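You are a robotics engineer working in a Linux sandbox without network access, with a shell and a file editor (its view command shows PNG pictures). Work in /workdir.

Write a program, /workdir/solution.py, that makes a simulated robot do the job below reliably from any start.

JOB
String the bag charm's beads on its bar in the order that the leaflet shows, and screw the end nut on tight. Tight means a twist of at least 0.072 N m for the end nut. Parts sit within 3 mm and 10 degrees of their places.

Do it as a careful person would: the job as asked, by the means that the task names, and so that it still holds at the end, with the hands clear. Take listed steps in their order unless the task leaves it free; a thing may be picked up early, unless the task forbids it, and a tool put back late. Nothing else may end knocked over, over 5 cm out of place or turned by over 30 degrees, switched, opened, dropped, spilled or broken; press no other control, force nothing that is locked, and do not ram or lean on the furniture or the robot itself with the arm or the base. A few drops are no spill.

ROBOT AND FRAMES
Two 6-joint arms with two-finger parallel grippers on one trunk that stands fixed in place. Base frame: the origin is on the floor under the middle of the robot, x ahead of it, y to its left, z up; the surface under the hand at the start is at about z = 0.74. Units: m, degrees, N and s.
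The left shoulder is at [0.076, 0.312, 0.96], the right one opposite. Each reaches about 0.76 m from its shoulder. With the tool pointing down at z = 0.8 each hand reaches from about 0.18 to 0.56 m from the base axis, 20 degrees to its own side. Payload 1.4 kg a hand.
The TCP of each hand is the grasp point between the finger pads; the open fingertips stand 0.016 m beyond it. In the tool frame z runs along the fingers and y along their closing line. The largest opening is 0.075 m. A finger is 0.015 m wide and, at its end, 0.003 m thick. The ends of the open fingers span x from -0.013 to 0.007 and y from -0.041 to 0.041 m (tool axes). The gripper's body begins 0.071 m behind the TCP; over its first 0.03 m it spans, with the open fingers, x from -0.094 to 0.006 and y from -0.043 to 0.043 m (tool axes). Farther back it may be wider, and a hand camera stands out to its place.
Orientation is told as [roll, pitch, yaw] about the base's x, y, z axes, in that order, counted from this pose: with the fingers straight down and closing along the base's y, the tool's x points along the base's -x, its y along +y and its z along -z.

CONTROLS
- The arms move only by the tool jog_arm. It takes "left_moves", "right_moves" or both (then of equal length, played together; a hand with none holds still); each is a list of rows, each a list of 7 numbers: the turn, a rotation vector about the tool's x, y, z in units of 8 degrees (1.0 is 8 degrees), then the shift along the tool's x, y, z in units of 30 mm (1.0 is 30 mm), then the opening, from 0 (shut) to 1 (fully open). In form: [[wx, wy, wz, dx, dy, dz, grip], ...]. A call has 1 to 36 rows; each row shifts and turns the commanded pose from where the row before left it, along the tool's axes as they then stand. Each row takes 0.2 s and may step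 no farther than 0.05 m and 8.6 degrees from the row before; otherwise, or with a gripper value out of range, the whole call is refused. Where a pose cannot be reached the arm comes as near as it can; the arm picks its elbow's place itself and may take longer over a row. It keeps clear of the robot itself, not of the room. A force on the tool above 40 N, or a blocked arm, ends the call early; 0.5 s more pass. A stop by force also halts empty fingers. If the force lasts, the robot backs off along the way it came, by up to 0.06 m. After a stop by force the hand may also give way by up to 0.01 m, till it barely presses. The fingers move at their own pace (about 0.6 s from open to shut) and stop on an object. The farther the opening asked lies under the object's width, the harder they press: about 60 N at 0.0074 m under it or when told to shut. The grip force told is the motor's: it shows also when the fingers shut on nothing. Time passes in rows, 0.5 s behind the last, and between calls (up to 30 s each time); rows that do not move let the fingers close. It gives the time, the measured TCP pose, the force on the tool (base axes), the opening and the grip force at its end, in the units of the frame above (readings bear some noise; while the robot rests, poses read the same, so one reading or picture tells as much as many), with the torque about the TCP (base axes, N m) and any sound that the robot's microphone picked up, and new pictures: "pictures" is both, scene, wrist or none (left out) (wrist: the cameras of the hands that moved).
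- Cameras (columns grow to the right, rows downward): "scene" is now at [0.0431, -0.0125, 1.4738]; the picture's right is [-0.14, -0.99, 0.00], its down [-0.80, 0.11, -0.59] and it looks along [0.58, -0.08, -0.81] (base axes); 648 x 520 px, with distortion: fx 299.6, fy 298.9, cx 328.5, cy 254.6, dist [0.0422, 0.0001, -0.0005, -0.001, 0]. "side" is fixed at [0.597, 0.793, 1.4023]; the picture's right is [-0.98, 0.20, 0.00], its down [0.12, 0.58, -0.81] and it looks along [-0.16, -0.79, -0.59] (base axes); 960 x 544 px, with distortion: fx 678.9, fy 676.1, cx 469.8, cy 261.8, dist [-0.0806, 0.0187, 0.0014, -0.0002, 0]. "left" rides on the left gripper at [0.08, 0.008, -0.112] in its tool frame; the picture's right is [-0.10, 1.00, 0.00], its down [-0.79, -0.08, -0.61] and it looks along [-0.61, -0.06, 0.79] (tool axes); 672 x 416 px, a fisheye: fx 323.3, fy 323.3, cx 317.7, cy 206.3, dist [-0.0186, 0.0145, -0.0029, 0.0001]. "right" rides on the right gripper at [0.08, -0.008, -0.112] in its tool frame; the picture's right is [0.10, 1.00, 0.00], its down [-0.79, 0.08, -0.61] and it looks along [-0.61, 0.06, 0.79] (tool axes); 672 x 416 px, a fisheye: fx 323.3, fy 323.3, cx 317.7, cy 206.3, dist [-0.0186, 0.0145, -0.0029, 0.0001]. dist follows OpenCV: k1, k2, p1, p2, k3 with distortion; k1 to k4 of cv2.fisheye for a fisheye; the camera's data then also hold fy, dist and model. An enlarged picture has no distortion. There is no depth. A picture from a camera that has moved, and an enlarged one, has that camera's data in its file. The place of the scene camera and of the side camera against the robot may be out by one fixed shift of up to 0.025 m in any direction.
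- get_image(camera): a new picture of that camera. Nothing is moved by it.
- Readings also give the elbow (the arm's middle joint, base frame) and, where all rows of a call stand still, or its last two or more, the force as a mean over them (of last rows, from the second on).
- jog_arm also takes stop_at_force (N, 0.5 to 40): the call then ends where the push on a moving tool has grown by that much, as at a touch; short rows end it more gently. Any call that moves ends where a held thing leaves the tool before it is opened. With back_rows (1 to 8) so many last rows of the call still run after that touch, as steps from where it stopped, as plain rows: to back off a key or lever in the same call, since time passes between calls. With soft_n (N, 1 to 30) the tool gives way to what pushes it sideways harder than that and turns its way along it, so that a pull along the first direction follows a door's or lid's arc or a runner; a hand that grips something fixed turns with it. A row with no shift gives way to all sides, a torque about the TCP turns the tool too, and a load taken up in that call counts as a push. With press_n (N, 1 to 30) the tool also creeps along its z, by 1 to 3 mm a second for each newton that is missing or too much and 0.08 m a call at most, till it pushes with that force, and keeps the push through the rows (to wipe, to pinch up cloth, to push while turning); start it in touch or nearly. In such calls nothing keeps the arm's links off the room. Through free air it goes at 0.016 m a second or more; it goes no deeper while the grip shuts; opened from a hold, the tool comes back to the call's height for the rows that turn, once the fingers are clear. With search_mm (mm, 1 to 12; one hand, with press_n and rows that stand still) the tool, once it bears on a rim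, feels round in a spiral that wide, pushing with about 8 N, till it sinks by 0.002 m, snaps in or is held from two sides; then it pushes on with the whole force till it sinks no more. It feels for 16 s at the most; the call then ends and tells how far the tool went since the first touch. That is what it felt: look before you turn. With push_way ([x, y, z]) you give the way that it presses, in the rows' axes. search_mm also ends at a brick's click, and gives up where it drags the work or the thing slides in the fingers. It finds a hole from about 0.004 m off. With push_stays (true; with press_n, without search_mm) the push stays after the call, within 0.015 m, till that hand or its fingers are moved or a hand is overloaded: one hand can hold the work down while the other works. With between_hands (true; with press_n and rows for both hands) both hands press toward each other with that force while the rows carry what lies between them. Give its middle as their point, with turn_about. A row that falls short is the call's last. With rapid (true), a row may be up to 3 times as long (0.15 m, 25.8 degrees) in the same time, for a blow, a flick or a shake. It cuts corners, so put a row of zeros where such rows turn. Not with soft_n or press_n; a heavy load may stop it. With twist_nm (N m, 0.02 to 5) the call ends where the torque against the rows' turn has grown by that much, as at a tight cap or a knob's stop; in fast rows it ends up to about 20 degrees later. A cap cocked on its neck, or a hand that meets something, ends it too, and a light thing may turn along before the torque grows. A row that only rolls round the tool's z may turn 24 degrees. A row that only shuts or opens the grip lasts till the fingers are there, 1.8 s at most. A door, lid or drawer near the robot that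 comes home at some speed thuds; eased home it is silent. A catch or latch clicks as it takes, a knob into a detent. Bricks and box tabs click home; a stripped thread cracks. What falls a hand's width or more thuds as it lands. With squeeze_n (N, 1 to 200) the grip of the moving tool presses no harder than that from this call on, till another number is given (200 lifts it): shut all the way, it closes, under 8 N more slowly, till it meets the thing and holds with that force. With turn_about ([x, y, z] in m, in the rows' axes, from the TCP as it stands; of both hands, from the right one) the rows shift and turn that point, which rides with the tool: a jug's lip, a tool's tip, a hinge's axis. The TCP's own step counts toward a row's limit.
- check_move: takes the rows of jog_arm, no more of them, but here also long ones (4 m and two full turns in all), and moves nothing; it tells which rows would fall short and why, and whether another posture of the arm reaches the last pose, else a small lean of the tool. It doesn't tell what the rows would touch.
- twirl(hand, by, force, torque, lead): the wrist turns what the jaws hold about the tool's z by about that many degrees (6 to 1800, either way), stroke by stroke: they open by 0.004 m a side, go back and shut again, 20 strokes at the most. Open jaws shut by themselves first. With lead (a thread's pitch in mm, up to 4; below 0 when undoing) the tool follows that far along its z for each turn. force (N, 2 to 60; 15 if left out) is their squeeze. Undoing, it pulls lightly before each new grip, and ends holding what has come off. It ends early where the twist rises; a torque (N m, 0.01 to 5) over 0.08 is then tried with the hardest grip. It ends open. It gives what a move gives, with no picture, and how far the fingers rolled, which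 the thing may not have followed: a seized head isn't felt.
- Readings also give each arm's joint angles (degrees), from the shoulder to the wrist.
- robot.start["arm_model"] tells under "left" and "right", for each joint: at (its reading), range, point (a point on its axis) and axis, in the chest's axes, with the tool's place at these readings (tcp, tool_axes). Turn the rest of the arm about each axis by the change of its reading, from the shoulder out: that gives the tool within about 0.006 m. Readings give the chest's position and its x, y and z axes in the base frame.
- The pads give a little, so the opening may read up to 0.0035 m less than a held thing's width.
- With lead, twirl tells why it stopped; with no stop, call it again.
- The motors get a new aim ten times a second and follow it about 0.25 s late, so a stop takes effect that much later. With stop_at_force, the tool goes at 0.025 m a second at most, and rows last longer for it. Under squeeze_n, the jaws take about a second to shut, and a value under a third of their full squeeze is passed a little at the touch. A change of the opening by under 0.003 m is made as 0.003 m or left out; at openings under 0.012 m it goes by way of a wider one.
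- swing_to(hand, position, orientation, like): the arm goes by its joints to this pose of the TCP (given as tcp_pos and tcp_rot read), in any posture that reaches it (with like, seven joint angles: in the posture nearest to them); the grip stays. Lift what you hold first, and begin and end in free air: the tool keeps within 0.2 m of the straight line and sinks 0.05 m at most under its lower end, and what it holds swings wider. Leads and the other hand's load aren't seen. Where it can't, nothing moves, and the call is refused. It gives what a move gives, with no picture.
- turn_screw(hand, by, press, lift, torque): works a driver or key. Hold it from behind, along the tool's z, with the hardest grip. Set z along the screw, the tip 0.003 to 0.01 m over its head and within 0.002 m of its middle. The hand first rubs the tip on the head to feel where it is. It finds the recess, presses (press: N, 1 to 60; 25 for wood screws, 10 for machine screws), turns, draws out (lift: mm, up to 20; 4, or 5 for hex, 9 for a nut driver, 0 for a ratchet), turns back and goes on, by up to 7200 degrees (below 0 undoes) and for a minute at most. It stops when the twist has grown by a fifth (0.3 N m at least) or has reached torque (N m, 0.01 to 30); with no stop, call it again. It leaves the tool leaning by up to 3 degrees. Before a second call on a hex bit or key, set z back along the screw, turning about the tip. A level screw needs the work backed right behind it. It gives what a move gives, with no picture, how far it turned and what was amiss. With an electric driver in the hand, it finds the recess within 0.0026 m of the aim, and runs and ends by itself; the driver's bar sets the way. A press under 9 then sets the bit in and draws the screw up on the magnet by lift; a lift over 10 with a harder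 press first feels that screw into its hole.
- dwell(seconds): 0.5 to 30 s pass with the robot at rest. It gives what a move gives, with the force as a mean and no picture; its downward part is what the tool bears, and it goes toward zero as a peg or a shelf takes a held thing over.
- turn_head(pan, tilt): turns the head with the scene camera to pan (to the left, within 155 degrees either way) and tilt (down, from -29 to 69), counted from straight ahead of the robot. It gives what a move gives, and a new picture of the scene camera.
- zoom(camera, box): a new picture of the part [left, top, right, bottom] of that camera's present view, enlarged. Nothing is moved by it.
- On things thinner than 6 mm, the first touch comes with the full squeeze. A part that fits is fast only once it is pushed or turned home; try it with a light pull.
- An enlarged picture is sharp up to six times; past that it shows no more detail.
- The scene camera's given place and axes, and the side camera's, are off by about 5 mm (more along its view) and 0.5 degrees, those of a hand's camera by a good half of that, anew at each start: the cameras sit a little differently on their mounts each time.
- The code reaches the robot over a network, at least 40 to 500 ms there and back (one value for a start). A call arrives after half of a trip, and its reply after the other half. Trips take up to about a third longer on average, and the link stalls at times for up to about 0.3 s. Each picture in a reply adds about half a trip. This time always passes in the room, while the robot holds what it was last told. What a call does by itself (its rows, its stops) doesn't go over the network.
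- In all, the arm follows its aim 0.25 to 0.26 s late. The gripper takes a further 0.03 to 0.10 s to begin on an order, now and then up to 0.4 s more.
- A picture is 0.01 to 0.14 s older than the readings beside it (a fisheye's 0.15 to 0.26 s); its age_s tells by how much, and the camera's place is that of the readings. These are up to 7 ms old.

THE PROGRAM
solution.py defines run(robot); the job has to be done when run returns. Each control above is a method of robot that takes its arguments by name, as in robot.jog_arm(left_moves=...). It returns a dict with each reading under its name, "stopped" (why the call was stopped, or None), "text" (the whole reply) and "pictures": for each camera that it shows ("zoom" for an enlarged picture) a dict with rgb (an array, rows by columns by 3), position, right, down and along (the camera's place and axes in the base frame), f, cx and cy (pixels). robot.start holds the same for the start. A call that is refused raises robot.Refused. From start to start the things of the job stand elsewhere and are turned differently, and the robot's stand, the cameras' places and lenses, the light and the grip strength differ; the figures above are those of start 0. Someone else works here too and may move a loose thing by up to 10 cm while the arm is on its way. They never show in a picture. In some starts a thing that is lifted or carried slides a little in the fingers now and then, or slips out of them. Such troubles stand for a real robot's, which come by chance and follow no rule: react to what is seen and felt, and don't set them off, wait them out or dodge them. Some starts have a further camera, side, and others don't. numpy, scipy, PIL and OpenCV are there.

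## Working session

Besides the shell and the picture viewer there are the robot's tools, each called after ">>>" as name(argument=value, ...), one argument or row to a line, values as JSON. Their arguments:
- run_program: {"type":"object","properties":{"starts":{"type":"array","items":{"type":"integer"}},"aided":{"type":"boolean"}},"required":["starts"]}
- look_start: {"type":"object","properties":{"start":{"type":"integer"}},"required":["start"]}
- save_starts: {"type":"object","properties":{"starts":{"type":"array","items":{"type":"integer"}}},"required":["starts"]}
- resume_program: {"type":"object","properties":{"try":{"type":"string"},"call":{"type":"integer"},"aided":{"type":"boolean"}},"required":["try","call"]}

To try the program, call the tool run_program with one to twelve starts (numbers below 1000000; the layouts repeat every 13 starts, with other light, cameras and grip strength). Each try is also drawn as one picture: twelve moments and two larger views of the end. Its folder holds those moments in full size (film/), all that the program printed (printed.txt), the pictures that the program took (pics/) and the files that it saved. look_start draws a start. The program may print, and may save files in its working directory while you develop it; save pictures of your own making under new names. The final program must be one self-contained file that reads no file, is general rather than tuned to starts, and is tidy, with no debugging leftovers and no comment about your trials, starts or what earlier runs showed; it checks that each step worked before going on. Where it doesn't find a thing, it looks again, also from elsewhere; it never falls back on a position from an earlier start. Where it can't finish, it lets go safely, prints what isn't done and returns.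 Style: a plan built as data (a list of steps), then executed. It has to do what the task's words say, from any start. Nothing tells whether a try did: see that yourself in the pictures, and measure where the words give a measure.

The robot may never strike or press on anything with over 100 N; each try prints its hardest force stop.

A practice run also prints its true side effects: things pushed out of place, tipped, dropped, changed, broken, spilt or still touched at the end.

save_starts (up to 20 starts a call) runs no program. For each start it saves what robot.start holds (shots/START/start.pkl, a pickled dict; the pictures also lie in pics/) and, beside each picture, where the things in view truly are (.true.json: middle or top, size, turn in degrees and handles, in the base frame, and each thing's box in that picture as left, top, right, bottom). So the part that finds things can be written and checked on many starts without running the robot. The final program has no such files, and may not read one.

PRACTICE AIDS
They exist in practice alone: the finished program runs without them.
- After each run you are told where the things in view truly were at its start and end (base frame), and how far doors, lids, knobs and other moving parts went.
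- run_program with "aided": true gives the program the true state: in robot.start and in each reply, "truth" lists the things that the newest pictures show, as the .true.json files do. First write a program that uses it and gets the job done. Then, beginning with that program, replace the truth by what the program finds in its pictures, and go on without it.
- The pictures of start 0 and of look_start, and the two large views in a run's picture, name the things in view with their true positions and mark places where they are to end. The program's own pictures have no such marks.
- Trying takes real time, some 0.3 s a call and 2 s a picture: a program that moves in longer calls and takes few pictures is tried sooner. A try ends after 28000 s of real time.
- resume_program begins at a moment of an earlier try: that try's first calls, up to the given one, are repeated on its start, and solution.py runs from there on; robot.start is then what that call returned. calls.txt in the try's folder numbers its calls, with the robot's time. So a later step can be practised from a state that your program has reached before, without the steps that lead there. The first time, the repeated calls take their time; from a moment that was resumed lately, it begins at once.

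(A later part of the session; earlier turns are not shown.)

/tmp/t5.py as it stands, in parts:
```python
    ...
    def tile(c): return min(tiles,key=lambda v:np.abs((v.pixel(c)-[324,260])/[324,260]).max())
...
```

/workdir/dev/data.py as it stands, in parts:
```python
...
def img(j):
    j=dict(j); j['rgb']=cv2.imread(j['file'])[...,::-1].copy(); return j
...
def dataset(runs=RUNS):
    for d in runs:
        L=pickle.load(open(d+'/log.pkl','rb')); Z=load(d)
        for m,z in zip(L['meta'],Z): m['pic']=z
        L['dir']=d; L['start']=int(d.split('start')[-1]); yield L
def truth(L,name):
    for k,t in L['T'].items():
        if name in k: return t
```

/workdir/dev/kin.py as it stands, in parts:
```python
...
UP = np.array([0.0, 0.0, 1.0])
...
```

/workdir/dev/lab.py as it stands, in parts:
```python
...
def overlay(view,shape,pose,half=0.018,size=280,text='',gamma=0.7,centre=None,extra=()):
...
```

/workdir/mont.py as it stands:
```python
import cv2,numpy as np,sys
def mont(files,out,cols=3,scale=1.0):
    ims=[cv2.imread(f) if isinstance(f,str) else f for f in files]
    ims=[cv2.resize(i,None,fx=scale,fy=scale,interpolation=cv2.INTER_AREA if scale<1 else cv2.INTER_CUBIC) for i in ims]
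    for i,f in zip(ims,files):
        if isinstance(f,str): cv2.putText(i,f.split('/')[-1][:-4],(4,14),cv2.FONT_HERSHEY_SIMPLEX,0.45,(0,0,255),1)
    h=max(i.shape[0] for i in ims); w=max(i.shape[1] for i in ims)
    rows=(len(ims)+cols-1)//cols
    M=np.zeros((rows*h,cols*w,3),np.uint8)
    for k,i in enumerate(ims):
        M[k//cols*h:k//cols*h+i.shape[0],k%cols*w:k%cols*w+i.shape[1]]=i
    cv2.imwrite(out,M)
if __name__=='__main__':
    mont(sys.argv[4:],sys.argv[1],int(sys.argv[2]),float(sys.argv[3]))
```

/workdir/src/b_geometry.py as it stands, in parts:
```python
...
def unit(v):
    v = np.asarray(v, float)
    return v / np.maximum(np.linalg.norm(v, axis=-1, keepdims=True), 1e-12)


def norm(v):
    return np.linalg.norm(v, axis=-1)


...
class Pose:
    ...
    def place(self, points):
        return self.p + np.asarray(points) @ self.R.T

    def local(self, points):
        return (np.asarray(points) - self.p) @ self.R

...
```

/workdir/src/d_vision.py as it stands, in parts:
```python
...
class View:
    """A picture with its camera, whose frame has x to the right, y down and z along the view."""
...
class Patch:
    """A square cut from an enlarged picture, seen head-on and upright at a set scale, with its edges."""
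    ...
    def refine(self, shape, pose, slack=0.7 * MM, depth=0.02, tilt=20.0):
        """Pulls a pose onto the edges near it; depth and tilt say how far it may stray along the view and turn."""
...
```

```bash
cd /workdir && cat src/c_shapes.py src/d_vision.py dev/lab.py dev/data.py
```

```text
# ------------------------------------------------------------------------------------------------ shapes

class Shape:
    """A turned body about z, as points on its edges with the two faces that meet at each.

    rings lists (radius, height, how plainly the ring shows as a crease) in mm, from the bottom up;
    rims lists the same for circles that lie on an end face.
    """
    ROUND = 48
    SPACING = 1.1 * MM

    def __init__(self, rings, rims=(), sides=0, ribs=0.0, mirrored=False):
        rings, rims = np.array(rings, float), np.array(rims, float).reshape(-1, 3)
        if mirrored:
            rings = np.vstack([(rings * [1, -1, 1])[rings[:, 1] > 0][::-1], rings])
            rims = np.vstack([rims * [1, -1, 1], rims])
        self.sides, self.mirrored = sides, mirrored
        self.radius = rings[:, 0].max() * MM
        self.bottom, self.top = rings[0, 1] * MM, rings[-1, 1] * MM
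        count = sides or self.ROUND
        self.width = 2 * self.radius * np.cos(np.pi / count)
        corners = self._corners(rings, count)
        along, up = np.roll(corners, -1, 1) - corners, np.diff(corners, axis=0)
        walls = unit(np.cross(along[:-1], up))
        faces = np.concatenate([np.tile(-UP, (1, count, 1)), walls, np.tile(UP, (1, count, 1))])
        edges = [(corners[i], along[i], faces[i], faces[i + 1], ring[2]) for i, ring in enumerate(rings)]
        edges += [(corners[i], up[i], np.roll(walls[i], 1, 0), walls[i], rib)
                  for i, rib in enumerate(np.broadcast_to(ribs, len(walls)))]
        for rim, points in zip(rims, self._corners(rims, count)):
            face = np.tile(UP * np.sign(rim[1]), (count, 1))
            edges.append((points, np.roll(points, -1, 0) - points, face, face, rim[2]))
        columns = []
        for begin, step, first, second, crease in edges:
            pieces = int(np.ceil(norm(step[0]) / self.SPACING))
            columns += [(begin + step * (k + 0.5) / pieces, step / pieces, first, second, np.full(count, crease))
                        for k in range(pieces)]
        self.points, self.steps, self.first, self.second, self.crease = map(np.concatenate, zip(*columns))
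        self.smooth = (self.first * self.second).sum(1) > 0.96
        self.corners = corners.reshape(-1, 3)

    @staticmethod
    def _corners(rings, count):
        angles = 2 * np.pi * np.arange(count) / count
        r, z = rings[:, :1] * MM, rings[:, 1:2] * MM
        return np.stack([r * np.cos(angles), r * np.sin(angles), z + 0 * angles], -1)

    def trace(self, pose):
        """The edges seen from the origin: points, picture normals, lengths in mm, weights, outline flags."""
        sight = unit(pose.local(np.zeros(3)) - self.points)
        first, second = (self.first * sight).sum(1), (self.second * sight).sum(1)
        outline = (first > 0) != (second > 0)
        weight = np.where(outline, 1.0, self.crease * np.clip(np.minimum(first, second) * 6, 0, 1))
        seen = np.flatnonzero(weight > 0)
        across = np.cross(self.steps[seen], sight[seen])
        outward = self.first[seen] + self.second[seen]
        facing = np.where(outline[seen] & self.smooth[seen], 0.0, np.sign((across * outward).sum(1) + 1e-12))
        normal = np.where(facing[:, None] == 0, outward, across * facing[:, None])
        points, normal = pose.place(self.points[seen]), normal @ pose.R.T
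        return points, unit(normal[:, :2]), norm(across) / MM, weight[seen], outline[seen]

    def depth(self, R):
        """How far the body reaches below its middle when it is turned by R."""
        return -(self.corners @ np.swapaxes(R, -1, -2))[..., 2].min(-1)


SPACER = Shape([(8.0, 3.5, 0.7), (6.5, 5.0, 0.7)], [(3.2, 5.0, 0.7), (2.55, 4.3, 0.7)], mirrored=True)
ROUND = Shape([(9.95, 0, 0), (9.55, 2.8, 0), (8.55, 5.2, 0), (6.9, 7.15, 0), (5.35, 8.45, 0.8)],
              [(3.2, 8.45, 0.7), (2.5, 7.8, 0.7)], mirrored=True)
MELON = Shape([(13.5, 0, 0), (13.0, 3.4, 0), (11.9, 6.4, 0), (9.8, 8.8, 0), (8.45, 10.55, 0.8)],
              [(3.2, 10.55, 0.7), (2.45, 9.95, 0.7)], sides=10, ribs=0.15, mirrored=True)
HEXAGON = Shape([(10.5, 5.55, 0.6), (8.45, 7.55, 0.6)], [(3.2, 7.55, 0.7), (2.4, 6.95, 0.7)],
                sides=6, ribs=0.6, mirrored=True)
CUBE = Shape([(11.5, 6.45, 0.5), (10.0, 8.0, 0.5)], [(3.55, 8.0, 0.7), (2.85, 7.4, 0.7)],
             sides=4, ribs=0.7, mirrored=True)
NUT = Shape([(7.05, -8.55, 0.5), (7.9, -7.85, 0), (8.2, -7.05, 0), (8.2, 1.65, 0), (7.9, 2.45, 0.9), (6.95, 5.85, 0),
             (3.55, 8.35, 0), (0.1, 8.6, 0)], [(2.9, -8.55, 0.6), (2.2, -7.9, 0.8)], ribs=[0, 0, 0.1, 0, 0, 0, 0])


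# ------------------------------------------------------------------------------------------------ vision

class View:
    """A picture with its camera, whose frame has x to the right, y down and z along the view."""

    def __init__(self, picture, camera=None):
        self.rgb = picture.get('rgb')
        axes = np.array([picture['right'], picture['down'], picture['along']]).T
        self.camera = camera or Pose(np.array(picture['position'], float), turned(turn_of(axes)))
        self.K = np.array([[picture['f'], 0, picture['cx']], [0, picture.get('fy', picture['f']), picture['cy']],
                           [0, 0, 1.0]])
        self.lens = cv2.fisheye if picture.get('model') == 'fisheye' else cv2
        self.dist = np.array(picture.get('dist', np.zeros(5)), float)

    def pixel(self, points):
        local = self.camera.local(points)
        flat = self.lens.projectPoints(local.reshape(-1, 1, 3), np.zeros(3), np.zeros(3), self.K, self.dist)[0]
        return flat.reshape(*local.shape[:-1], 2)

    def ray(self, pixels):
        pixels = np.asarray(pixels, float)
        flat = self.lens.undistortPoints(pixels.reshape(-1, 1, 2), self.K, self.dist).reshape(pixels.shape)
        return unit(np.concatenate([flat, np.ones_like(flat[..., :1])], -1)) @ self.camera.R.T

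    def at_height(self, pixels, z):
        return ray_to_height(self.camera.p, self.ray(pixels), z)


def ray_to_height(origin, ray, z):
    return origin + ray * (z - origin[2]) / ray[..., 2:]


def sample(image, pixels):
    pixels = np.asarray(pixels, np.float32)
    return cv2.remap(image, pixels[..., 0], pixels[..., 1], cv2.INTER_LINEAR)


@dataclass
class Fit:
    pose: Pose
    score: float
    outline: float


class Patch:
    """A square cut from an enlarged picture, seen head-on and upright at a set scale, with its edges."""
    BINS = 12
    CHANNELS = np.array([[0.33, 0.34, 0.33], [0.8, -0.8, 0.0], [0.3, 0.3, -0.6]], np.float32)

    def __init__(self, view, centre, half, per_mm, blur=1.0):
        sight = centre - view.camera.p
        right = unit(np.cross(sight, UP))
        self.camera = Pose(view.camera.p, np.array([right, np.cross(unit(sight), right), unit(sight)]).T)
        self.distance, self.per_mm = norm(sight), per_mm
        self.f, self.middle = per_mm / MM * self.distance, round(half / MM * per_mm)
        size = (2 * self.middle + 1,) * 2
        K = np.array([[self.f, 0, self.middle], [0, self.f, self.middle], [0, 0, 1]])
        H = view.K @ view.camera.R.T @ self.camera.R @ np.linalg.inv(K)
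        shrink = view.K[0, 0] / self.f / (unit(sight) @ view.camera.axis)
        source = cv2.GaussianBlur(view.rgb, (0, 0), 0.4 * shrink) if shrink > 1.3 else view.rgb
        flags = cv2.INTER_LINEAR | cv2.WARP_INVERSE_MAP
        self.rgb = cv2.warpPerspective(source.astype(np.float32), H, size, flags=flags, borderMode=cv2.BORDER_REPLICATE)
        inside = cv2.warpPerspective(np.ones(source.shape[:2], np.float32), H, size, flags=flags)
        self.shown = cv2.erode((inside > 0.99).astype(np.float32), np.ones((5, 5)))
        self._find_edges(blur * max(1.0, 0.8 / shrink))

    def _find_edges(self, blur):
        smooth = cv2.GaussianBlur(np.log(self.rgb + 14) @ self.CHANNELS.T, (0, 0), blur)
        gain = np.hypot(blur, 0.8) * np.sqrt(2 * np.pi) / 8
        gx, gy = (cv2.Sobel(smooth, -1, *d) * gain for d in ((1, 0), (0, 1)))
        self.tensor = np.stack([(gx * gx).sum(2), (gx * gy).sum(2), (gy * gy).sum(2)], -1).astype(np.float32)
        power = self.tensor[..., 0] + self.tensor[..., 2]
        self.faint = max(0.035 ** 2, 4 * np.quantile(power[self.shown > 0], 0.3)) if self.shown.any() else 1.0

    def pixel(self, local):
        return local[..., :2] / local[..., 2:] * self.f + self.middle

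    def ray(self, pixel):
        return unit(np.append((np.asarray(pixel, float) - self.middle) / self.f, 1))

    def hide(self, points, margin):
        """Leaves out whatever lies behind the convex body with these corners."""
        local = self.camera.local(points)
        hull = cv2.convexHull(self.pixel(local[local[:, 2] > 0.02]).round().astype(np.int32))
        cv2.fillConvexPoly(self.shown, hull, 0)
        cv2.polylines(self.shown, [hull], True, 0, max(1, round(2 * margin / MM * self.per_mm)))

    def edge_maps(self, slack):
        """Per direction, how well an edge within slack of each pixel runs that way."""
        xx, xy, yy = np.moveaxis(self.tensor, -1, 0)
        power, angle = np.hypot(xx - yy, 2 * xy), 0.5 * np.arctan2(2 * xy, xx - yy)
        pixels = np.stack(np.meshgrid(*[np.arange(len(power))] * 2), -1)
        step = np.stack([np.cos(angle), np.sin(angle)], -1)
        ridge = (power >= sample(power, pixels + step)) & (power >= sample(power, pixels - step))
        strength = ridge * power / (power + 2 * self.faint) * self.shown
        reach = slack / MM * self.per_mm
        disc = cv2.getStructuringElement(cv2.MORPH_ELLIPSE, (2 * max(1, round(reach)) + 1,) * 2)
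        maps = []
        for way in np.arange(self.BINS) * np.pi / self.BINS:
            aligned = (strength * np.exp(5 * (np.cos(2 * (angle - way)) - 1))).astype(np.float32)
            maps.append(cv2.GaussianBlur(cv2.dilate(aligned, disc), (0, 0), max(0.7, 0.7 * reach)))
        maps = np.array(maps)
        return (maps - 0.7 * maps.mean(0) - 0.12) * self.shown

    def template(self, shape, pose, count):
        """Evenly drawn edge points of a shape: pixel offsets from its middle, direction bins, weight of each."""
        points, normals, lengths, weights, _ = shape.trace(pose)
        total = np.cumsum(lengths * weights)
        drawn = np.searchsorted(total, (np.arange(count) + 0.5) / count * total[-1])
        offsets = (self.pixel(points[drawn]) - self.pixel(pose.p)).round().astype(int)
        bins = (np.arctan2(normals[drawn, 1], normals[drawn, 0]) / np.pi * self.BINS).round().astype(int) % self.BINS
        return offsets, bins, total[-1] / count

    def sweep(self, maps, shape, poses, reach, stride, count=72):
        """Scores of each pose, given in this camera's frame, shifted over a square of pixels."""
        steps = int(reach / MM * self.per_mm / stride)
        pad = steps * stride + int(2.5 * (shape.top - shape.bottom + shape.radius) / MM * self.per_mm) + self.middle // 2
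        padded = np.pad(maps, ((0, 0), (pad, pad), (pad, pad)))
        span = 2 * steps * stride + 1
        windows = np.lib.stride_tricks.sliding_window_view(padded, (span, span), (1, 2))[..., ::stride, ::stride]
        scores = []
        for pose in poses:
            offsets, bins, weight = self.template(shape, pose, count)
            x, y = np.clip(offsets + self.pixel(pose.p).round().astype(int) + pad - steps * stride,
                           0, windows.shape[1] - 1).T
            scores.append(windows[bins, y, x].sum(0) * weight)
        return np.array(scores), (np.arange(2 * steps + 1) - steps) * stride

    def profiles(self, points, normals, reach):
        """Edge strength along each point's normal, with the offsets in pixels."""
        offsets = np.arange(-np.ceil(reach), np.ceil(reach) + 0.1, 0.5)
        pixels = self.pixel(points)
        xx, xy, yy = np.moveaxis(sample(self.tensor, pixels[:, None] + normals[:, None] * offsets[:, None]), -1, 0)
        nx, ny = normals[:, :1], normals[:, 1:]
        across = xx * nx * nx + 2 * xy * nx * ny + yy * ny * ny
        strength = across / (across + self.faint) * (across / (xx + yy + 1e-9)) ** 6
        peak = np.zeros(across.shape, bool)
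        peak[:, 1:-1] = (across[:, 1:-1] > across[:, :-2]) & (across[:, 1:-1] >= across[:, 2:])
        shown = sample(self.shown, pixels[:, None])[:, 0]
        return strength * peak, offsets, shown

    def refine(self, shape, pose, slack=0.7 * MM, depth=0.02, tilt=20.0):
        """Pulls a pose onto the edges near it; depth and tilt say how far it may stray along the view and turn."""
        first = pose = self.camera.inverse() @ pose
        stiffness = 1 / np.array([0.02, 0.02, depth, *np.radians([tilt] * 3)]) ** 2
        finest = max(0.13 * self.per_mm, 0.8)
        for sigma in np.maximum(slack / MM * self.per_mm * 0.78 ** np.arange(10), finest):
            points, normals, lengths, weights, outline = shape.trace(pose)
            strength, offsets, shown = self.profiles(points, normals, 2.5 * sigma + 1)
            pull = strength * np.exp(-0.5 * (offsets / sigma) ** 2)
            keen = pull ** 2
            target = (keen * offsets).sum(1) / (keen.sum(1) + 1e-9)
            trust = lengths * weights * shown * pull.max(1) / sigma ** 2
            push = np.column_stack([normals, -(normals * points[:, :2]).sum(1) / points[:, 2]]) * self.f / points[:, 2:]
            J = np.hstack([push, np.cross(points - pose.p, push)])
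            strayed = np.concatenate([pose.p - first.p, turn_of(pose.R @ first.R.T)])
            step = np.linalg.solve(J.T * trust @ J + np.diag(stiffness), J.T @ (trust * target) - stiffness * strayed)
            pose = Pose(pose.p + step[:3], turned(step[3:]) @ pose.R)
        points, normals, lengths, weights, outline = shape.trace(pose)
        strength, offsets, shown = self.profiles(points, normals, 4 * finest + 1)
        match = (strength * np.exp(-0.5 * (offsets / (1.5 * finest)) ** 2)).max(1)
        lengths = lengths * shown
        return Fit(self.camera @ pose, float((lengths * weights * (match - 0.25)).sum()),
                   float((lengths * match)[outline].sum() / (lengths[outline].sum() + 3)))
import sys,glob; sys.path.insert(0,'/workdir')
for _f in sorted(glob.glob('/workdir/src/*.py')): exec(compile(open(_f).read(),_f,'exec'))
exec(open('/workdir/dev/data.py').read())
from mont import mont
import time
np.set_printoptions(precision=2,suppress=True,linewidth=170)
def overlay(view,shape,pose,half=0.018,size=280,text='',gamma=0.7,centre=None,extra=()):
    P=Patch(view,pose.p if centre is None else centre,half,size/2/(half/MM))
    I=(255*(np.clip(P.rgb,0,255)/255.)**gamma).astype(np.uint8)[...,::-1].copy()
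    for sh,po in [(shape,pose),*extra]:
        if sh is None: continue
        pts,n,l,w,o=sh.trace(P.camera.inverse()@po)
        for u,oo in zip(P.pixel(pts),o): cv2.circle(I,(int(round(u[0])),int(round(u[1]))),0 if not oo else 1,(0,255,0) if oo else (0,0,255),-1)
    for i,t in enumerate(text.split('\n')): cv2.putText(I,t,(2,12+13*i),cv2.FONT_HERSHEY_SIMPLEX,0.42,(255,255,0),1)
    return I
import glob,json,pickle,cv2,numpy as np
def load(d,kind='zoom'):
    out=[]
    for f in sorted(glob.glob(f'{d}/pics/*_{kind}.png'),key=lambda f:int(f.split('/')[-1].split('_')[0])):
        j=json.load(open(f[:-4]+'.json')); j['file']=f; out.append(j)
    return out
def img(j):
    j=dict(j); j['rgb']=cv2.imread(j['file'])[...,::-1].copy(); return j
RUNS=sorted(glob.glob('/workdir/runs/017_*'))+['/workdir/runs/016_start25']
def dataset(runs=RUNS):
    for d in runs:
        L=pickle.load(open(d+'/log.pkl','rb')); Z=load(d)
        for m,z in zip(L['meta'],Z): m['pic']=z
        L['dir']=d; L['start']=int(d.split('start')[-1]); yield L
def truth(L,name):
    for k,t in L['T'].items():
        if name in k: return t
```

```bash
cd /workdir && cat dev/base.py dev/aided.py; echo ------; cat dev/exp11.py; echo -----; cat /tmp/t1.py | head -80; cat mont.py
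```

```text
np.set_printoptions(precision=2,suppress=True,linewidth=170)
LOG=[]
class View:
    def __init__(s,pic):
        s.rgb=pic.get('rgb'); s.o=np.array(pic['position'],float)
        s.R=Rot.from_matrix(np.array([pic['right'],pic['down'],pic['along']]).T).as_matrix()
        s.K=np.array([[pic['f'],0,pic['cx']],[0,pic.get('fy',pic['f']),pic['cy']],[0,0,1.]])
        s.model=pic.get('model'); s.dist=np.array(pic.get('dist',np.zeros(5)),float)
    def pix_cam(s,C):
        C=np.asarray(C,float); sh=C.shape[:-1]; C=C.reshape(-1,1,3)
        f=cv2.fisheye.projectPoints if s.model=='fisheye' else cv2.projectPoints
        return f(C,np.zeros(3),np.zeros(3),s.K,s.dist)[0].reshape(*sh,2)
    def pix(s,P): return s.pix_cam((np.asarray(P,float)-s.o)@s.R)
    def ray_cam(s,uv):
        uv=np.asarray(uv,float); sh=uv.shape[:-1]; uv=uv.reshape(-1,1,2)
        f=cv2.fisheye.undistortPoints if s.model=='fisheye' else cv2.undistortPoints
        n=f(uv,s.K,s.dist).reshape(*sh,2)
        d=np.concatenate([n,np.ones((*sh,1))],-1)
        return d/np.linalg.norm(d,axis=-1,keepdims=True)
    def ray(s,uv): return s.ray_cam(uv)@s.R.T
class Arm:
    def __init__(s, robot, side):
        s.robot=robot; s.side=side; s.chain=Chain(robot.start,side); s.take(robot.start)
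        s.pc=s.p.copy(); s.Rc=s.R.copy(); s.grip=1.0; s.verbose=False
        s.view=View(robot.start['pictures'][side]) if side in robot.start['pictures'] else None
        s.base=s.chain.base
    def take(s,r):
        s.r=r; s.p=np.array(r[s.side+'_tcp_pos']); s.R=from_rpy(r[s.side+'_tcp_rot']); s.q=np.array(r[s.side+'_joint angles'])[JOINTS]
        s.F=np.array(r[s.side+'_contact_force']); s.T=np.array(r[s.side+'_ft_torque']); s.w=r[s.side+'_width']
        if s.side in r.get('pictures',{}): s.view=View(r['pictures'][s.side])
    def az(s,p): return np.degrees(np.arctan2(p[1]-s.base[1],p[0]-s.base[0]))
    def rows(s,p,R,grip=None,step=0.03,ang=8,n=None):
        if grip is not None: s.grip=grip
        w=logr(R@s.Rc.T); d=p-s.pc
        n=n or int(max(1,np.ceil(np.linalg.norm(d)/step),np.ceil(np.degrees(np.linalg.norm(w))/ang)))
        out=[]
        for i in range(n):
            out.append([*(np.degrees(s.Rc.T@w/n)/8),*(s.Rc.T@d/n/0.03),s.grip])
            s.Rc=rotv(w/n)@s.Rc
        s.pc=np.array(p,float); s.Rc=R.copy()
        return [[float(x) for x in r] for r in out]
    def play(s,rows,tag='',**kw):
        r=s.robot.jog_arm(**{s.side+'_moves':rows},**kw); s.take(r)
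        qc=s.chain.ik(s.pc,s.Rc,s.q)
        LOG.append(dict(tag=tag,side=s.side,pc=s.pc.copy(),Rc=s.Rc.copy(),qc=qc,p=s.p,R=s.R,q=s.q,F=s.F,T=s.T,t=r['t'],w=s.w,truth=r.get('truth')))
        if s.verbose or r['stopped']: print(tag,r['t'],'dp',(s.p-s.pc)*1e3,'dr',np.degrees(logr(s.R@s.Rc.T)),'F',s.F,'T',s.T,'w',s.w,r['stopped'] or '')
        return r
    def go(s,p,R,tag='',grip=None,step=0.03,ang=8,n=None,**kw): return s.play(s.rows(np.array(p),R,grip,step,ang,n),tag,**kw)
    def look(s):
        r=s.robot.get_image(camera=s.side); s.view=View(r['pictures'][s.side]); s.truth=r.get('truth'); return s.view
    def zoom(s,uv,half):
        hx=half
        r=s.robot.zoom(camera=s.side,box=[int(max(0,uv[0]-hx)),int(max(0,uv[1]-half)),int(min(671,uv[0]+hx)),int(min(415,uv[1]+half))])
        s.truth=r.get('truth')
        return View(r['pictures']['zoom'])
def thing(truth,name):
    for t in truth or []:
        if name in t['name']: return t
CORNER=np.array([0.005,0,0.016])
def settle(a,p,R,n=4,tol=0.0007,**kw):
    for i in range(n):
        e=p-a.p
        if np.linalg.norm(e)<tol: break
        a.go(a.pc+e*0.9,R,**kw)
def tr(a,name):
    a.look(); return thing(a.truth,name)
def show(a,name,tag=''):
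    t=tr(a,name); b=thing(a.truth,'charm bar'); k=thing(a.truth,'block')
    print(tag,t and (t['centre'],t['yaw'],t['tilt']),'bar',b and (b['centre'],b['yaw'],b['tilt']),'F',a.F,'dp',(a.p-a.pc)*1e3,'w',a.w, a.r.get('sound') or '')
    return t
def pick(a,name,t,tilt,sq=30,clear=0.002,yaw=None):
    c=np.array(t['centre']); R=lean(a.az(c) if yaw is None else yaw,tilt)
    foot=np.array([c[0],c[1],t['foot_top_z'][0]+clear]); p=foot-R@CORNER
    a.go(p+[0,0,0.1],R,grip=(t['size'][0]+0.014)/0.075)
    a.go(p+[0,0,0.025],R); a.go(p+[0,0,0.003],R,step=0.01); settle(a,p,R)
    a.zoom(a.look().pix(c),35)
    a.go(a.pc,R,grip=0,squeeze_n=sq); print('grip',a.w,a.r[a.side+'_finger_force'])
    show(a,name,'shut')
    a.go(a.pc+[0,0,0.03],R,step=0.01); t=show(a,name,'up')
    a.zoom(a.view.pix(t['centre']),35)
    return R
def servo(a,name,goal,R,n=8):
    for i in range(n):
        t=tr(a,name); e=goal-np.array(t['centre'])
        if np.abs(e[:2]).max()<0.0005 and abs(e[2])<0.002: break
        a.go(a.pc+e*0.8,R)
    show(a,name,'servo')
def watch(b,P,half=30):
    b.zoom(b.look().pix(P),half)
def stroke_rows(a,c,deg,n,dz=0):
    rows=[]; p0=a.pc.copy(); R0=a.Rc.copy()
    for i in range(1,n+1):
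        Q=rotv([0,0,np.radians(deg)*i/n]); rows+=a.rows(c+Q@(p0-c)+[0,0,dz*i/n],Q@R0,n=1)
    return rows
------
NAMES=['gold','teal','white','pink','yellow','purple','black','end nut']
def scene_zoom(robot,S,P,width):
    uv=S.pix(np.array(P,float)); h=width/2*S.K[0,0]/np.linalg.norm(P-S.o); v=h*520/648
    r=robot.zoom(camera='scene',box=[int(max(0,uv[0]-h)),int(max(0,uv[1]-v)),int(min(647,uv[0]+h)),int(min(519,uv[1]+v))])
    return r
def run(robot):
    arms=[Arm(robot,'left'),Arm(robot,'right')]; meta=[]; T={}
    def note(r,**k):
        for t in r.get('truth') or []: T[t['name']+(str(t['centre'][1]>0.05) if 'board' in t['name'] else '')]=t
        meta.append(dict(k,truth=r.get('truth')))
    park=[np.array([0.25,0.43,0.98]),np.array([0.25,-0.43,0.98])]
    for a,p in zip(arms,park):
        a.mount=(a.R.T@(a.view.o-a.p),a.R.T@a.view.R); a.go(p,lean(0,0),step=0.04)
    S=View(robot.turn_head(pan=5,tilt=55)['pictures']['scene'])
    note(scene_zoom(robot,S,np.array([0.52,0.05,0.75]),0.95),what='overview')
    for x in (0.57,0.35):
        for y in (-0.32,-0.07,0.18,0.43): note(scene_zoom(robot,S,np.array([x,y,0.75]),0.3),what='tile')
    lf=thing(T.values(),'leaflet')
    note(scene_zoom(robot,S,np.array(lf['centre'] if lf else [0.74,0,0.87]),0.5),what='leaflet')
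    def wz(a,P,half,**k):
        a.view.o=a.p+a.R@a.mount[0]; a.view.R=a.R@a.mount[1]; uv=a.view.pix(P)
        uv=np.clip(uv,half,[671-half,415-half])
        note(robot.zoom(camera=a.side,box=[int(uv[0]-half),int(uv[1]-half),int(uv[0]+half),int(uv[1]+half)]),p=a.p,R=a.R,w=a.w,side=a.side,**k)
    def hop(a,p,R,**k):
        rows=a.rows(np.array([*a.pc[:2],max(a.pc[2],0.93)]),a.Rc,step=0.045) if np.linalg.norm((p-a.pc)[:2])>0.03 else []
        if rows: rows+=a.rows(np.array([*p[:2],0.93]),R,step=0.045)
        rows+=a.rows(p,R,step=0.045,**k); rows+=a.rows(p,R,n=1)
        for i in range(0,len(rows),36): a.play(rows[i:i+36])
    g=np.array(thing(T.values(),'pink')['centre'][:2]); K=[(551,113,5),(525,250,55),(583,327,105),(544,153,-45),(525,341,155),(592,187,5),(523,165,5),(514,199,-45),(570,182,5),(588,113,5),(570,144,55),(563,357,105),(559,169,-45)]
    bar=np.array([0.55,min(K,key=lambda k:np.linalg.norm(np.array(k[:2])-g*1e3))[2]/1e3,0.889])
    rs=np.random.RandomState(int(S.K[0,0]*1000))
    for a,p0,names,sg in zip(arms,park,(['gold','pink','yellow','purple'],['teal','white','black','end nut']),(1,-1)):
        for n in names:
            t=thing(T.values(),n)
            if not t: continue
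            c=np.array(t['centre']); far=np.linalg.norm((c-a.base)[:2]); tilt=45 if far>0.6 else 38 if far>0.52 else 25
            R=lean(a.az(c),tilt); hop(a,c+[0,0,0.06]-R@CORNER,R,grip=0.55); wz(a,c,95,what='hover',name=n)
            R=lean(a.az(c)+rs.uniform(-25,25),max(tilt,40)); hop(a,c+[0,0,0.03]-R@CORNER,R); wz(a,c+[0,0,0.01],75,what='near',name=n)
        for dy in (0,-35):
            R=lean(a.az(bar)+sg*dy*(1 if np.linalg.norm((bar-a.base)[:2])<0.62 else 0.4),45); hop(a,bar+[0,0,0.02]-R@CORNER,R,grip=0.25); wz(a,bar,56,what='bar')
        hop(a,p0,lean(0,0),grip=0.2); wz(a,a.p+a.R@[0,0,0.01],110,what='tips'); hop(a,p0,lean(0,0),grip=1);robot.dwell(seconds=0.6); a.go(p0,lean(0,0)); wz(a,a.p+a.R@[0,0,0.01],110,what='tips')
    pickle.dump(dict(meta=meta,T=T,mounts=[a.mount for a in arms],bar=bar),open('log.pkl','wb'))
-----
exec(open('/workdir/dev/lab.py').read())
SH=dict(gold=SPACER,black=SPACER,teal=ROUND,purple=ROUND,pink=MELON,white=HEXAGON,yellow=CUBE); SH['end nut']=NUT
def attitudes(shape,tilts,step=12):
    out=[]
    spins=np.arange(0,360/shape.sides-1,12) if shape.sides else [0]
    for t in tilts:
        span=180 if t==90 and shape.mirrored else 360
        n=max(1,int(round(span*np.sin(np.radians(t))/step)))
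        out.append(euler('ZYZ',*grid(np.arange(n)*span/n,[t],spins)))
    return np.concatenate(out)
def search(view,shape,centre,reach,Rs):
    P=Patch(view,centre,reach+0.02,3.0,0.9); maps=P.edge_maps(0.45*MM)
    poses=[Pose(np.array([0,0,P.distance]),P.camera.R.T@R) for R in Rs]
    sc,off=P.sweep(maps,shape,poses,reach,2)
    best=sc.reshape(len(sc),-1).max(1); fits=[]; F=None
    for k in np.argsort(-best)[:4]:
        y,x=np.unravel_index(sc[k].argmax(),sc[k].shape)
        pose=Pose(P.camera.place(P.ray([P.middle+off[x],P.middle+off[y]])*P.distance),Rs[k])
        F=Patch(view,pose.p,0.02,7.0)
        fits.append(F.refine(shape,pose))
    return max(fits,key=lambda f:f.score)
if __name__=='__main__':
  out=[]
  for L in dataset():
    for m in L['meta']:
        if m['what'] in('near','hover'):
            t=truth(L,m['name']); v=View(img(m['pic'])); sh=SH[m['name']]
            tilt=t['tilt'] if m['name']=='end nut' else min(t['tilt'],180-t['tilt'])
            if m['name']=='end nut' and tilt>80: tilt=88
            t0=time.time(); f=search(v,sh,np.array(t['centre']),0.02,attitudes(sh,[tilt]))
            out.append(dict(start=L['start'],m=m,fit=(f.pose.p,f.pose.R,f.score,f.outline),t=t,dt=time.time()-t0))
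  pickle.dump(out,open('/tmp/fits.pkl','wb'))
  print(np.mean([o['dt'] for o in out]))
  ims=[]
  for n in SH:
    c=[o for o in out if o['m']['name']==n]; c.sort(key=lambda o:-o['fit'][2])
    print(n,np.array([o['fit'][2] for o in c]).round(0))
    for o in (c[0],c[6],c[-1]):
        ims.append(overlay(View(img(o['m']['pic'])),SH[n],Pose(*o['fit'][:2]),half=0.015,text=f"{o['start']} {o['fit'][2]:.0f} {o['fit'][3]:.2f}"))
  mont(ims,'/tmp/m1.png',6,1)
import cv2,numpy as np,sys
def mont(files,out,cols=3,scale=1.0):
    ims=[cv2.imread(f) if isinstance(f,str) else f for f in files]
    ims=[cv2.resize(i,None,fx=scale,fy=scale,interpolation=cv2.INTER_AREA if scale<1 else cv2.INTER_CUBIC) for i in ims]
    for i,f in zip(ims,files):
        if isinstance(f,str): cv2.putText(i,f.split('/')[-1][:-4],(4,14),cv2.FONT_HERSHEY_SIMPLEX,0.45,(0,0,255),1)
    h=max(i.shape[0] for i in ims); w=max(i.shape[1] for i in ims)
    rows=(len(ims)+cols-1)//cols
    M=np.zeros((rows*h,cols*w,3),np.uint8)
    for k,i in enumerate(ims):
        M[k//cols*h:k//cols*h+i.shape[0],k%cols*w:k%cols*w+i.shape[1]]=i
    cv2.imwrite(out,M)
if __name__=='__main__':
    mont(sys.argv[4:],sys.argv[1],int(sys.argv[2]),float(sys.argv[3]))
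```

View /workdir/start0/pics/000_scene.png

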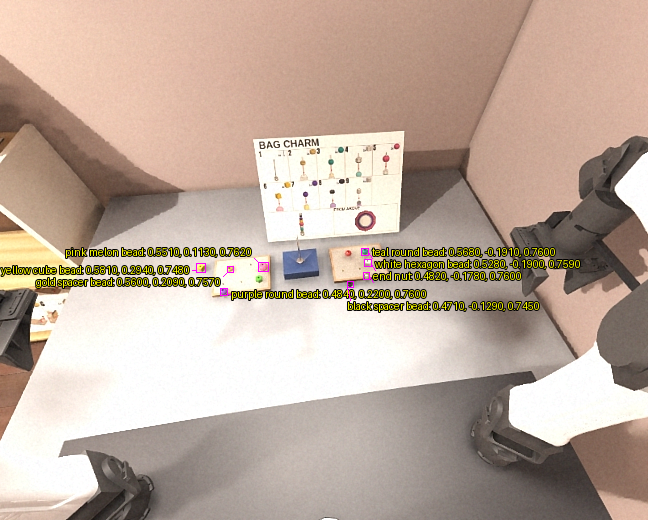

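```bash
cd /workdir && cat > /tmp/l.py <<'E'
exec(open('/workdir/dev/lab.py').read())
for L in sorted(dataset(),key=lambda L:L['start']%13):
    s=f"{L['start']%13:2d} bar{L['bar'][1]*1e3:4.0f} "
    for n in ['gold','teal','white','pink','yellow','purple','black','end nut']:
        t=truth(L,n); c=np.array(t['centre'])*1e3
        s+=f"{n[:3]}({c[0]:.0f},{c[1]:.0f},{c[2]-740:.0f}|{t['tilt']:.0f}) "
    print(s)
print(truth(L,'gold')); print(truth(L,'block')); print(truth(L,'bar')); print(truth(L,'leaflet')); print([k for k in L['T']])
E
python /tmp/l.py
```

```text
 0 bar   5 gol(560,209,17|0) tea(568,-190,20|0) whi(528,-190,19|0) pin(551,113,22|0) yel(581,294,8|180) pur(484,220,20|0) bla(471,-129,5|0) end(482,-178,20|0) 
 1 bar  55 gol(542,150,17|0) tea(624,-177,9|102) whi(592,-86,9|90) pin(525,250,22|0) yel(474,270,20|0) pur(577,136,20|0) bla(469,-185,7|90) end(487,-21,8|87) 
 2 bar 105 gol(553,285,17|0) tea(427,10,8|0) whi(555,-175,7|180) pin(583,327,22|0) yel(555,222,20|0) pur(468,225,8|0) bla(511,42,5|180) end(643,-67,8|88) 
 3 bar -45 gol(524,202,17|0) tea(526,-250,20|0) whi(490,-125,7|0) pin(544,153,22|0) yel(485,200,20|0) pur(643,211,8|0) bla(589,-234,17|0) end(520,-290,20|0) 
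 4 bar 155 gol(597,260,7|90) tea(626,-115,9|51) whi(503,51,19|0) pin(525,341,22|0) yel(590,327,20|0) pur(584,414,20|0) bla(471,-31,5|0) end(468,-97,8|87) 
 5 bar   5 gol(485,196,17|0) tea(490,-222,20|0) whi(505,-76,19|0) pin(592,187,22|0) yel(567,280,8|90) pur(415,145,9|51) bla(482,-171,17|0) end(597,-247,9|0) 
 6 bar   5 gol(530,233,17|0) tea(523,-306,9|51) whi(489,-186,19|0) pin(523,165,22|0) yel(467,85,8|0) pur(617,306,9|51) bla(499,-87,17|0) end(579,-90,20|0) 
 7 bar -45 gol(609,68,7|26) tea(495,-255,20|0) whi(443,-155,10|131) pin(514,199,22|0) yel(548,128,20|0) pur(422,184,9|78) bla(526,-173,17|0) end(496,-216,20|0) 
 8 bar   5 gol(411,233,5|180) tea(492,-92,20|0) whi(634,-190,7|180) pin(570,182,22|0) yel(458,99,8|90) pur(609,263,9|129) bla(539,-255,5|0) end(531,-87,20|0) 
 9 bar   5 gol(547,186,17|0) tea(556,-75,8|0) whi(522,-242,19|0) pin(588,113,22|0) yel(578,236,20|0) pur(501,246,20|0) bla(449,-160,5|180) end(571,-233,20|0) 
10 bar  55 gol(568,232,17|0) tea(503,-102,20|0) whi(486,-209,7|0) pin(570,144,22|0) yel(553,195,20|0) pur(635,286,9|102) bla(502,-25,5|0) end(561,-243,8|87) 
11 bar 105 gol(469,260,7|90) tea(508,-137,20|0) whi(590,14,19|0) pin(563,358,22|0) yel(567,295,20|0) pur(571,179,9|129) bla(514,-80,17|0) end(530,-25,20|0) 
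12 bar -45 gol(540,121,17|0) tea(419,-111,9|129) whi(463,-315,7|180) pin(559,169,22|0) yel(614,57,8|90) pur(445,187,8|180) bla(548,-135,17|0) end(536,-179,20|0) 
{'name': 'gold spacer bead', 'centre': [0.54, 0.121, 0.757], 'size': [0.016, 0.016, 0.01], 'yaw': 176.0, 'tilt': 0, 'foot_top_z': [0.752, 0.762]}
{'name': 'beading block', 'centre': [0.55, -0.045, 0.756], 'size': [0.1, 0.08, 0.032], 'yaw': -90.0, 'tilt': 0, 'foot_top_z': [0.74, 0.772]}
{'name': 'charm bar', 'centre': [0.55, -0.045, 0.819], 'size': [0.024, 0.019, 0.14], 'yaw': -90.0, 'tilt': 0, 'foot_top_z': [0.749, 0.889]}
{'name': 'bag charm leaflet', 'centre': [0.804, -0.002, 0.873], 'size': [0.42, 0.193, 0.265], 'yaw': -91.0, 'tilt': 0, 'foot_top_z': [0.74, 1.005]}
['gold spacer bead', 'teal round bead', 'white hexagon bead', 'pink melon bead', 'yellow cube bead', 'purple round bead', 'black spacer bead', 'end nut', 'bead boardFalse', 'bead boardTrue', 'green hexagon bead', 'charm bar', 'beading block', 'bag charm leaflet', 'red round bead']
```

```bash
cd /workdir && cat > src/c_shapes.py <<'E'


# ------------------------------------------------------------------------------------------------ shapes

class Shape:
    """A body lofted through flat outlines along z, as points on its edges with the two faces that meet at each.

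    creases and ribs say how plainly the outlines and the edges between them show; rims are further outlines
    on an end face, each with its crease.
    """

    def __init__(self, outlines, creases, ribs=0.0, rims=(), spacing=1.1 * MM):
        count = outlines.shape[1]
        along, up = np.roll(outlines, -1, 1) - outlines, np.diff(outlines, axis=0)
        walls = unit(np.cross(along[:-1], up))
        faces = np.concatenate([np.tile(-UP, (1, count, 1)), walls, np.tile(UP, (1, count, 1))])
        edges = [(outlines[i], along[i], faces[i], faces[i + 1], crease) for i, crease in enumerate(creases)]
        edges += [(outlines[i], up[i], np.roll(walls[i], 1, 0), walls[i], rib)
                  for i, rib in enumerate(np.broadcast_to(ribs, len(walls)))]
        for rim, crease in rims:
            face = np.tile(UP * np.sign(rim[0, 2] - outlines[..., 2].mean()), (count, 1))
            edges.append((rim, np.roll(rim, -1, 0) - rim, face, face, crease))
        columns = []
        for begin, step, first, second, crease in edges:
            pieces = int(np.ceil(norm(step).max() / spacing))
            columns += [(begin + step * (k + 0.5) / pieces, step / pieces, first, second, np.full(count, crease))
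                        for k in range(pieces)]
        self.points, self.steps, self.first, self.second, self.crease = map(np.concatenate, zip(*columns))
        self.smooth = (self.first * self.second).sum(1) > 0.96
        self.corners = outlines.reshape(-1, 3)
        self.bottom, self.top = outlines[0, 0, 2], outlines[-1, 0, 2]
        self.radius = norm(self.corners[:, :2]).max()

    def trace(self, pose):
        """The edges seen from the origin: points, picture normals, lengths in mm, weights, outline flags."""
        sight = unit(pose.local(np.zeros(3)) - self.points)
        first, second = (self.first * sight).sum(1), (self.second * sight).sum(1)
        outline = (first > 0) != (second > 0)
        weight = np.where(outline, 1.0, self.crease * np.clip(np.minimum(first, second) * 6, 0, 1))
        seen = np.flatnonzero((weight > 0) & (self.crease >= 0))
        across = np.cross(self.steps[seen], sight[seen])
        outward = self.first[seen] + self.second[seen]
        facing = np.where(outline[seen] & self.smooth[seen], 0.0, np.sign((across * outward).sum(1) + 1e-12))
        normal = np.where(facing[:, None] == 0, outward, across * facing[:, None])
        points, normal = pose.place(self.points[seen]), normal @ pose.R.T
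        return points, unit(normal[:, :2]), norm(across) / MM, weight[seen], outline[seen]

    def depth(self, R):
        """How far the body reaches below its middle when it is turned by R."""
        return -(self.corners @ np.swapaxes(R, -1, -2))[..., 2].min(-1)


class Lathe(Shape):
    """A turned body, from rings and rims given as (radius, height, crease) in mm from the bottom up."""

    def __init__(self, rings, rims=(), sides=0, ribs=0.0, mirrored=False):
        rings, rims = np.array(rings, float), np.array(rims, float).reshape(-1, 3)
        if mirrored:
            rings = np.vstack([(rings * [1, -1, 1])[rings[:, 1] > 0][::-1], rings])
            rims = np.vstack([rims * [1, -1, 1], rims])
        angles = np.linspace(0, 2 * np.pi, sides or 48, endpoint=False)

        def circle(radius, height, _):
            return np.stack([radius * np.cos(angles), radius * np.sin(angles), height + 0 * angles], -1) * MM

        super().__init__(np.array([circle(*ring) for ring in rings]), rings[:, 2], ribs,
                         [(circle(*rim), rim[2]) for rim in rims])
        self.sides, self.mirrored = sides, mirrored
        self.width = 2 * self.radius * np.cos(angles[1] / 2)


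def rectangle(x0, x1, y0, y1, z):
    return np.array([[x1, y0, z], [x1, y1, z], [x0, y1, z], [x0, y0, z]]) * MM


def loft(rectangles, creases, **more):
    return Shape(np.array([rectangle(*r) for r in rectangles]), creases, **more)


SPACER = Lathe([(8.0, 3.5, 0.7), (6.5, 5.0, 0.7)], [(3.2, 5.0, 0.7), (2.55, 4.3, 0.7)], mirrored=True)
ROUND = Lathe([(9.95, 0, 0), (9.55, 2.8, 0), (8.55, 5.2, 0), (6.9, 7.15, 0), (5.35, 8.45, 0.8)],
              [(3.2, 8.45, 0.7), (2.5, 7.8, 0.7)], mirrored=True)
MELON = Lathe([(13.5, 0, 0), (13.0, 3.4, 0), (11.9, 6.4, 0), (9.8, 8.8, 0), (8.45, 10.55, 0.8)],
              [(3.2, 10.55, 0.7), (2.45, 9.95, 0.7)], sides=10, ribs=0.15, mirrored=True)
HEXAGON = Lathe([(10.5, 5.55, 0.6), (8.45, 7.55, 0.6)], [(3.2, 7.55, 0.7), (2.4, 6.95, 0.7)],
                sides=6, ribs=0.6, mirrored=True)
CUBE = Lathe([(11.5, 6.45, 0.5), (10.0, 8.0, 0.5)], [(3.55, 8.0, 0.7), (2.85, 7.4, 0.7)],
             sides=4, ribs=0.7, mirrored=True)
NUT = Lathe([(7.05, -8.55, 0.5), (7.9, -7.85, 0), (8.2, -7.05, 0), (8.2, 1.65, 0), (7.9, 2.45, 0.9), (6.95, 5.85, 0),
             (3.55, 8.35, 0), (0.1, 8.6, 0)], [(2.9, -8.55, 0.6), (2.2, -7.9, 0.8)], ribs=[0, 0, 0.1, 0, 0, 0, 0])
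E
cat > /tmp/a.py <<'E'
exec(open('/workdir/dev/lab.py').read())
ims=[]
for L in list(dataset())[:2]:
    for m in L['meta']:
        if m['what']=='tips' and (L['start']==39)==(m['side']=='left'):
            ims.append(cv2.imread(m['pic']['file'])); print(m['w'],m['pic']['f'])
    for m in [m for m in L['meta'] if m['what']=='bar'][:1]: ims.append(cv2.imread(m['pic']['file']))
mont(ims,'/tmp/m1.png',3,0.7)
E
python /tmp/a.py
```

```text
0.015 886.3
0.0745 886.3
0.015 887.9
0.0746 887.9
```

View /tmp/m1.png

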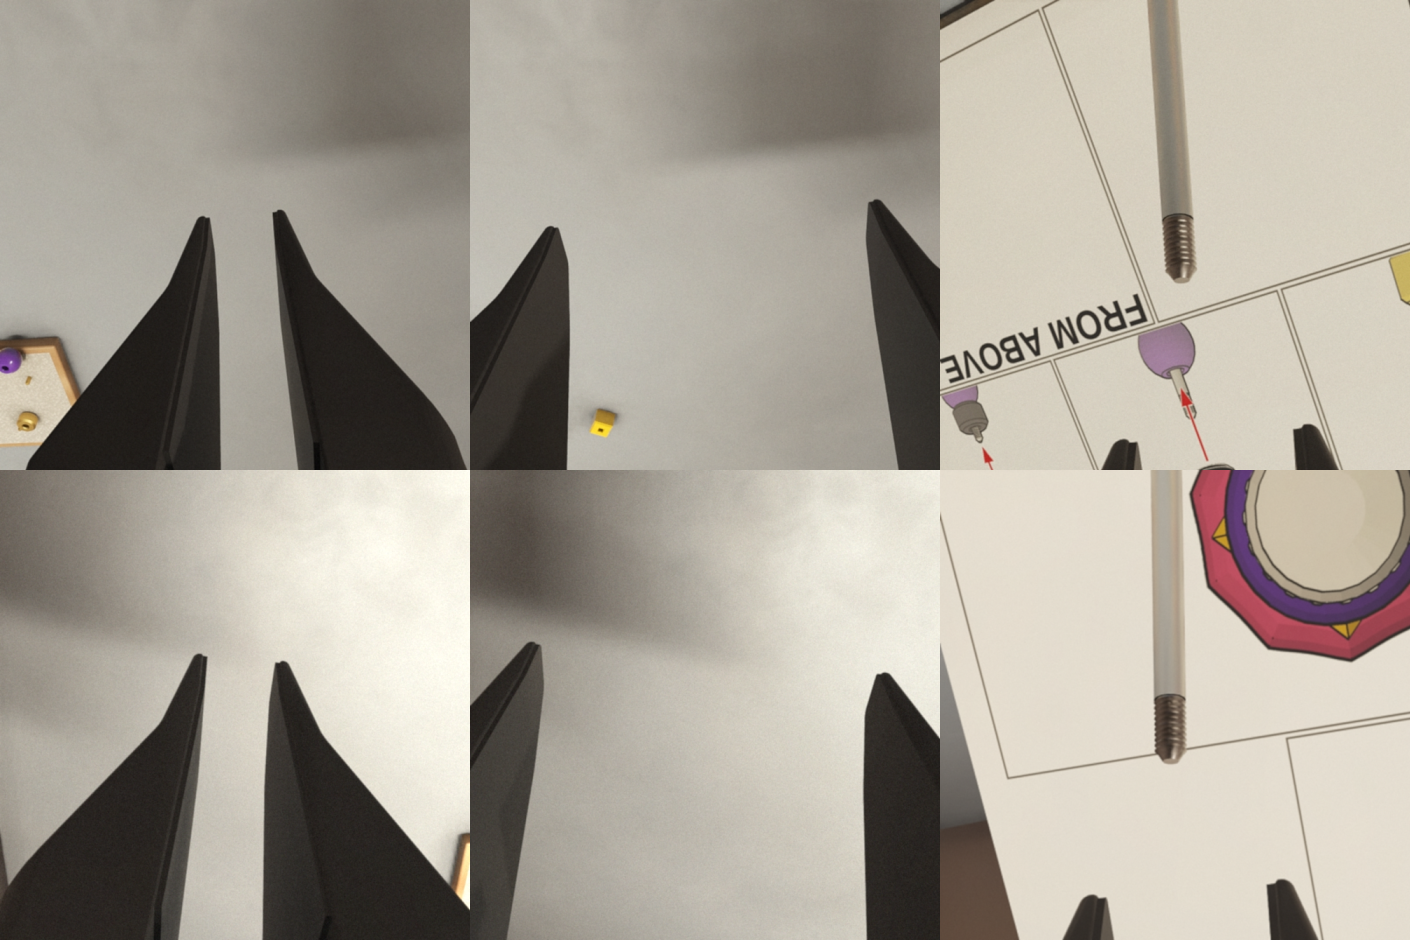

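```bash
cd /workdir && cat > /tmp/a.py <<'E'
exec(open('/workdir/dev/lab.py').read())
FINGER=loft([(-18,7,0,7,-26),(-5,7,0,3,0)],[-1,0],ribs=0,spacing=0.6*MM)
def finger_pose(tool,w,s):
    return tool@Pose(np.array([0,s*w/2,0.016]),np.eye(3))
def finger(s):
    return loft([(-18,7,*sorted([0,7*s]),-26),(-5,7,*sorted([0,3*s]),0)],[-1,0],ribs=0,spacing=0.6*MM)
ims=[]
for L in list(dataset())[:3]:
    for m in L['meta']:
        if m['what']=='tips' and (L['start']%2==1)==(m['side']=='left'):
            v=View(img(m['pic'])); tool=Pose(m['p'],m['R'])
            for s in (1,-1):
                sh=finger(s); po=finger_pose(tool,m['w'],s)
                P=Patch(v,po.place([0,0,-0.008]),0.025,7.0)
                f=P.refine(sh,po,slack=2*MM,depth=1e-4,tilt=0.1)
                ims.append(overlay(v,sh,f.pose,half=0.02,size=340,centre=po.place([0,0,-0.008]),gamma=0.5,text=f"{f.score:.0f} {f.outline:.2f} {po.local(f.pose.p)*1e3}"))
mont(ims,'/tmp/m1.png',4,1)
E
python /tmp/a.py
```

```text
(no output)
```

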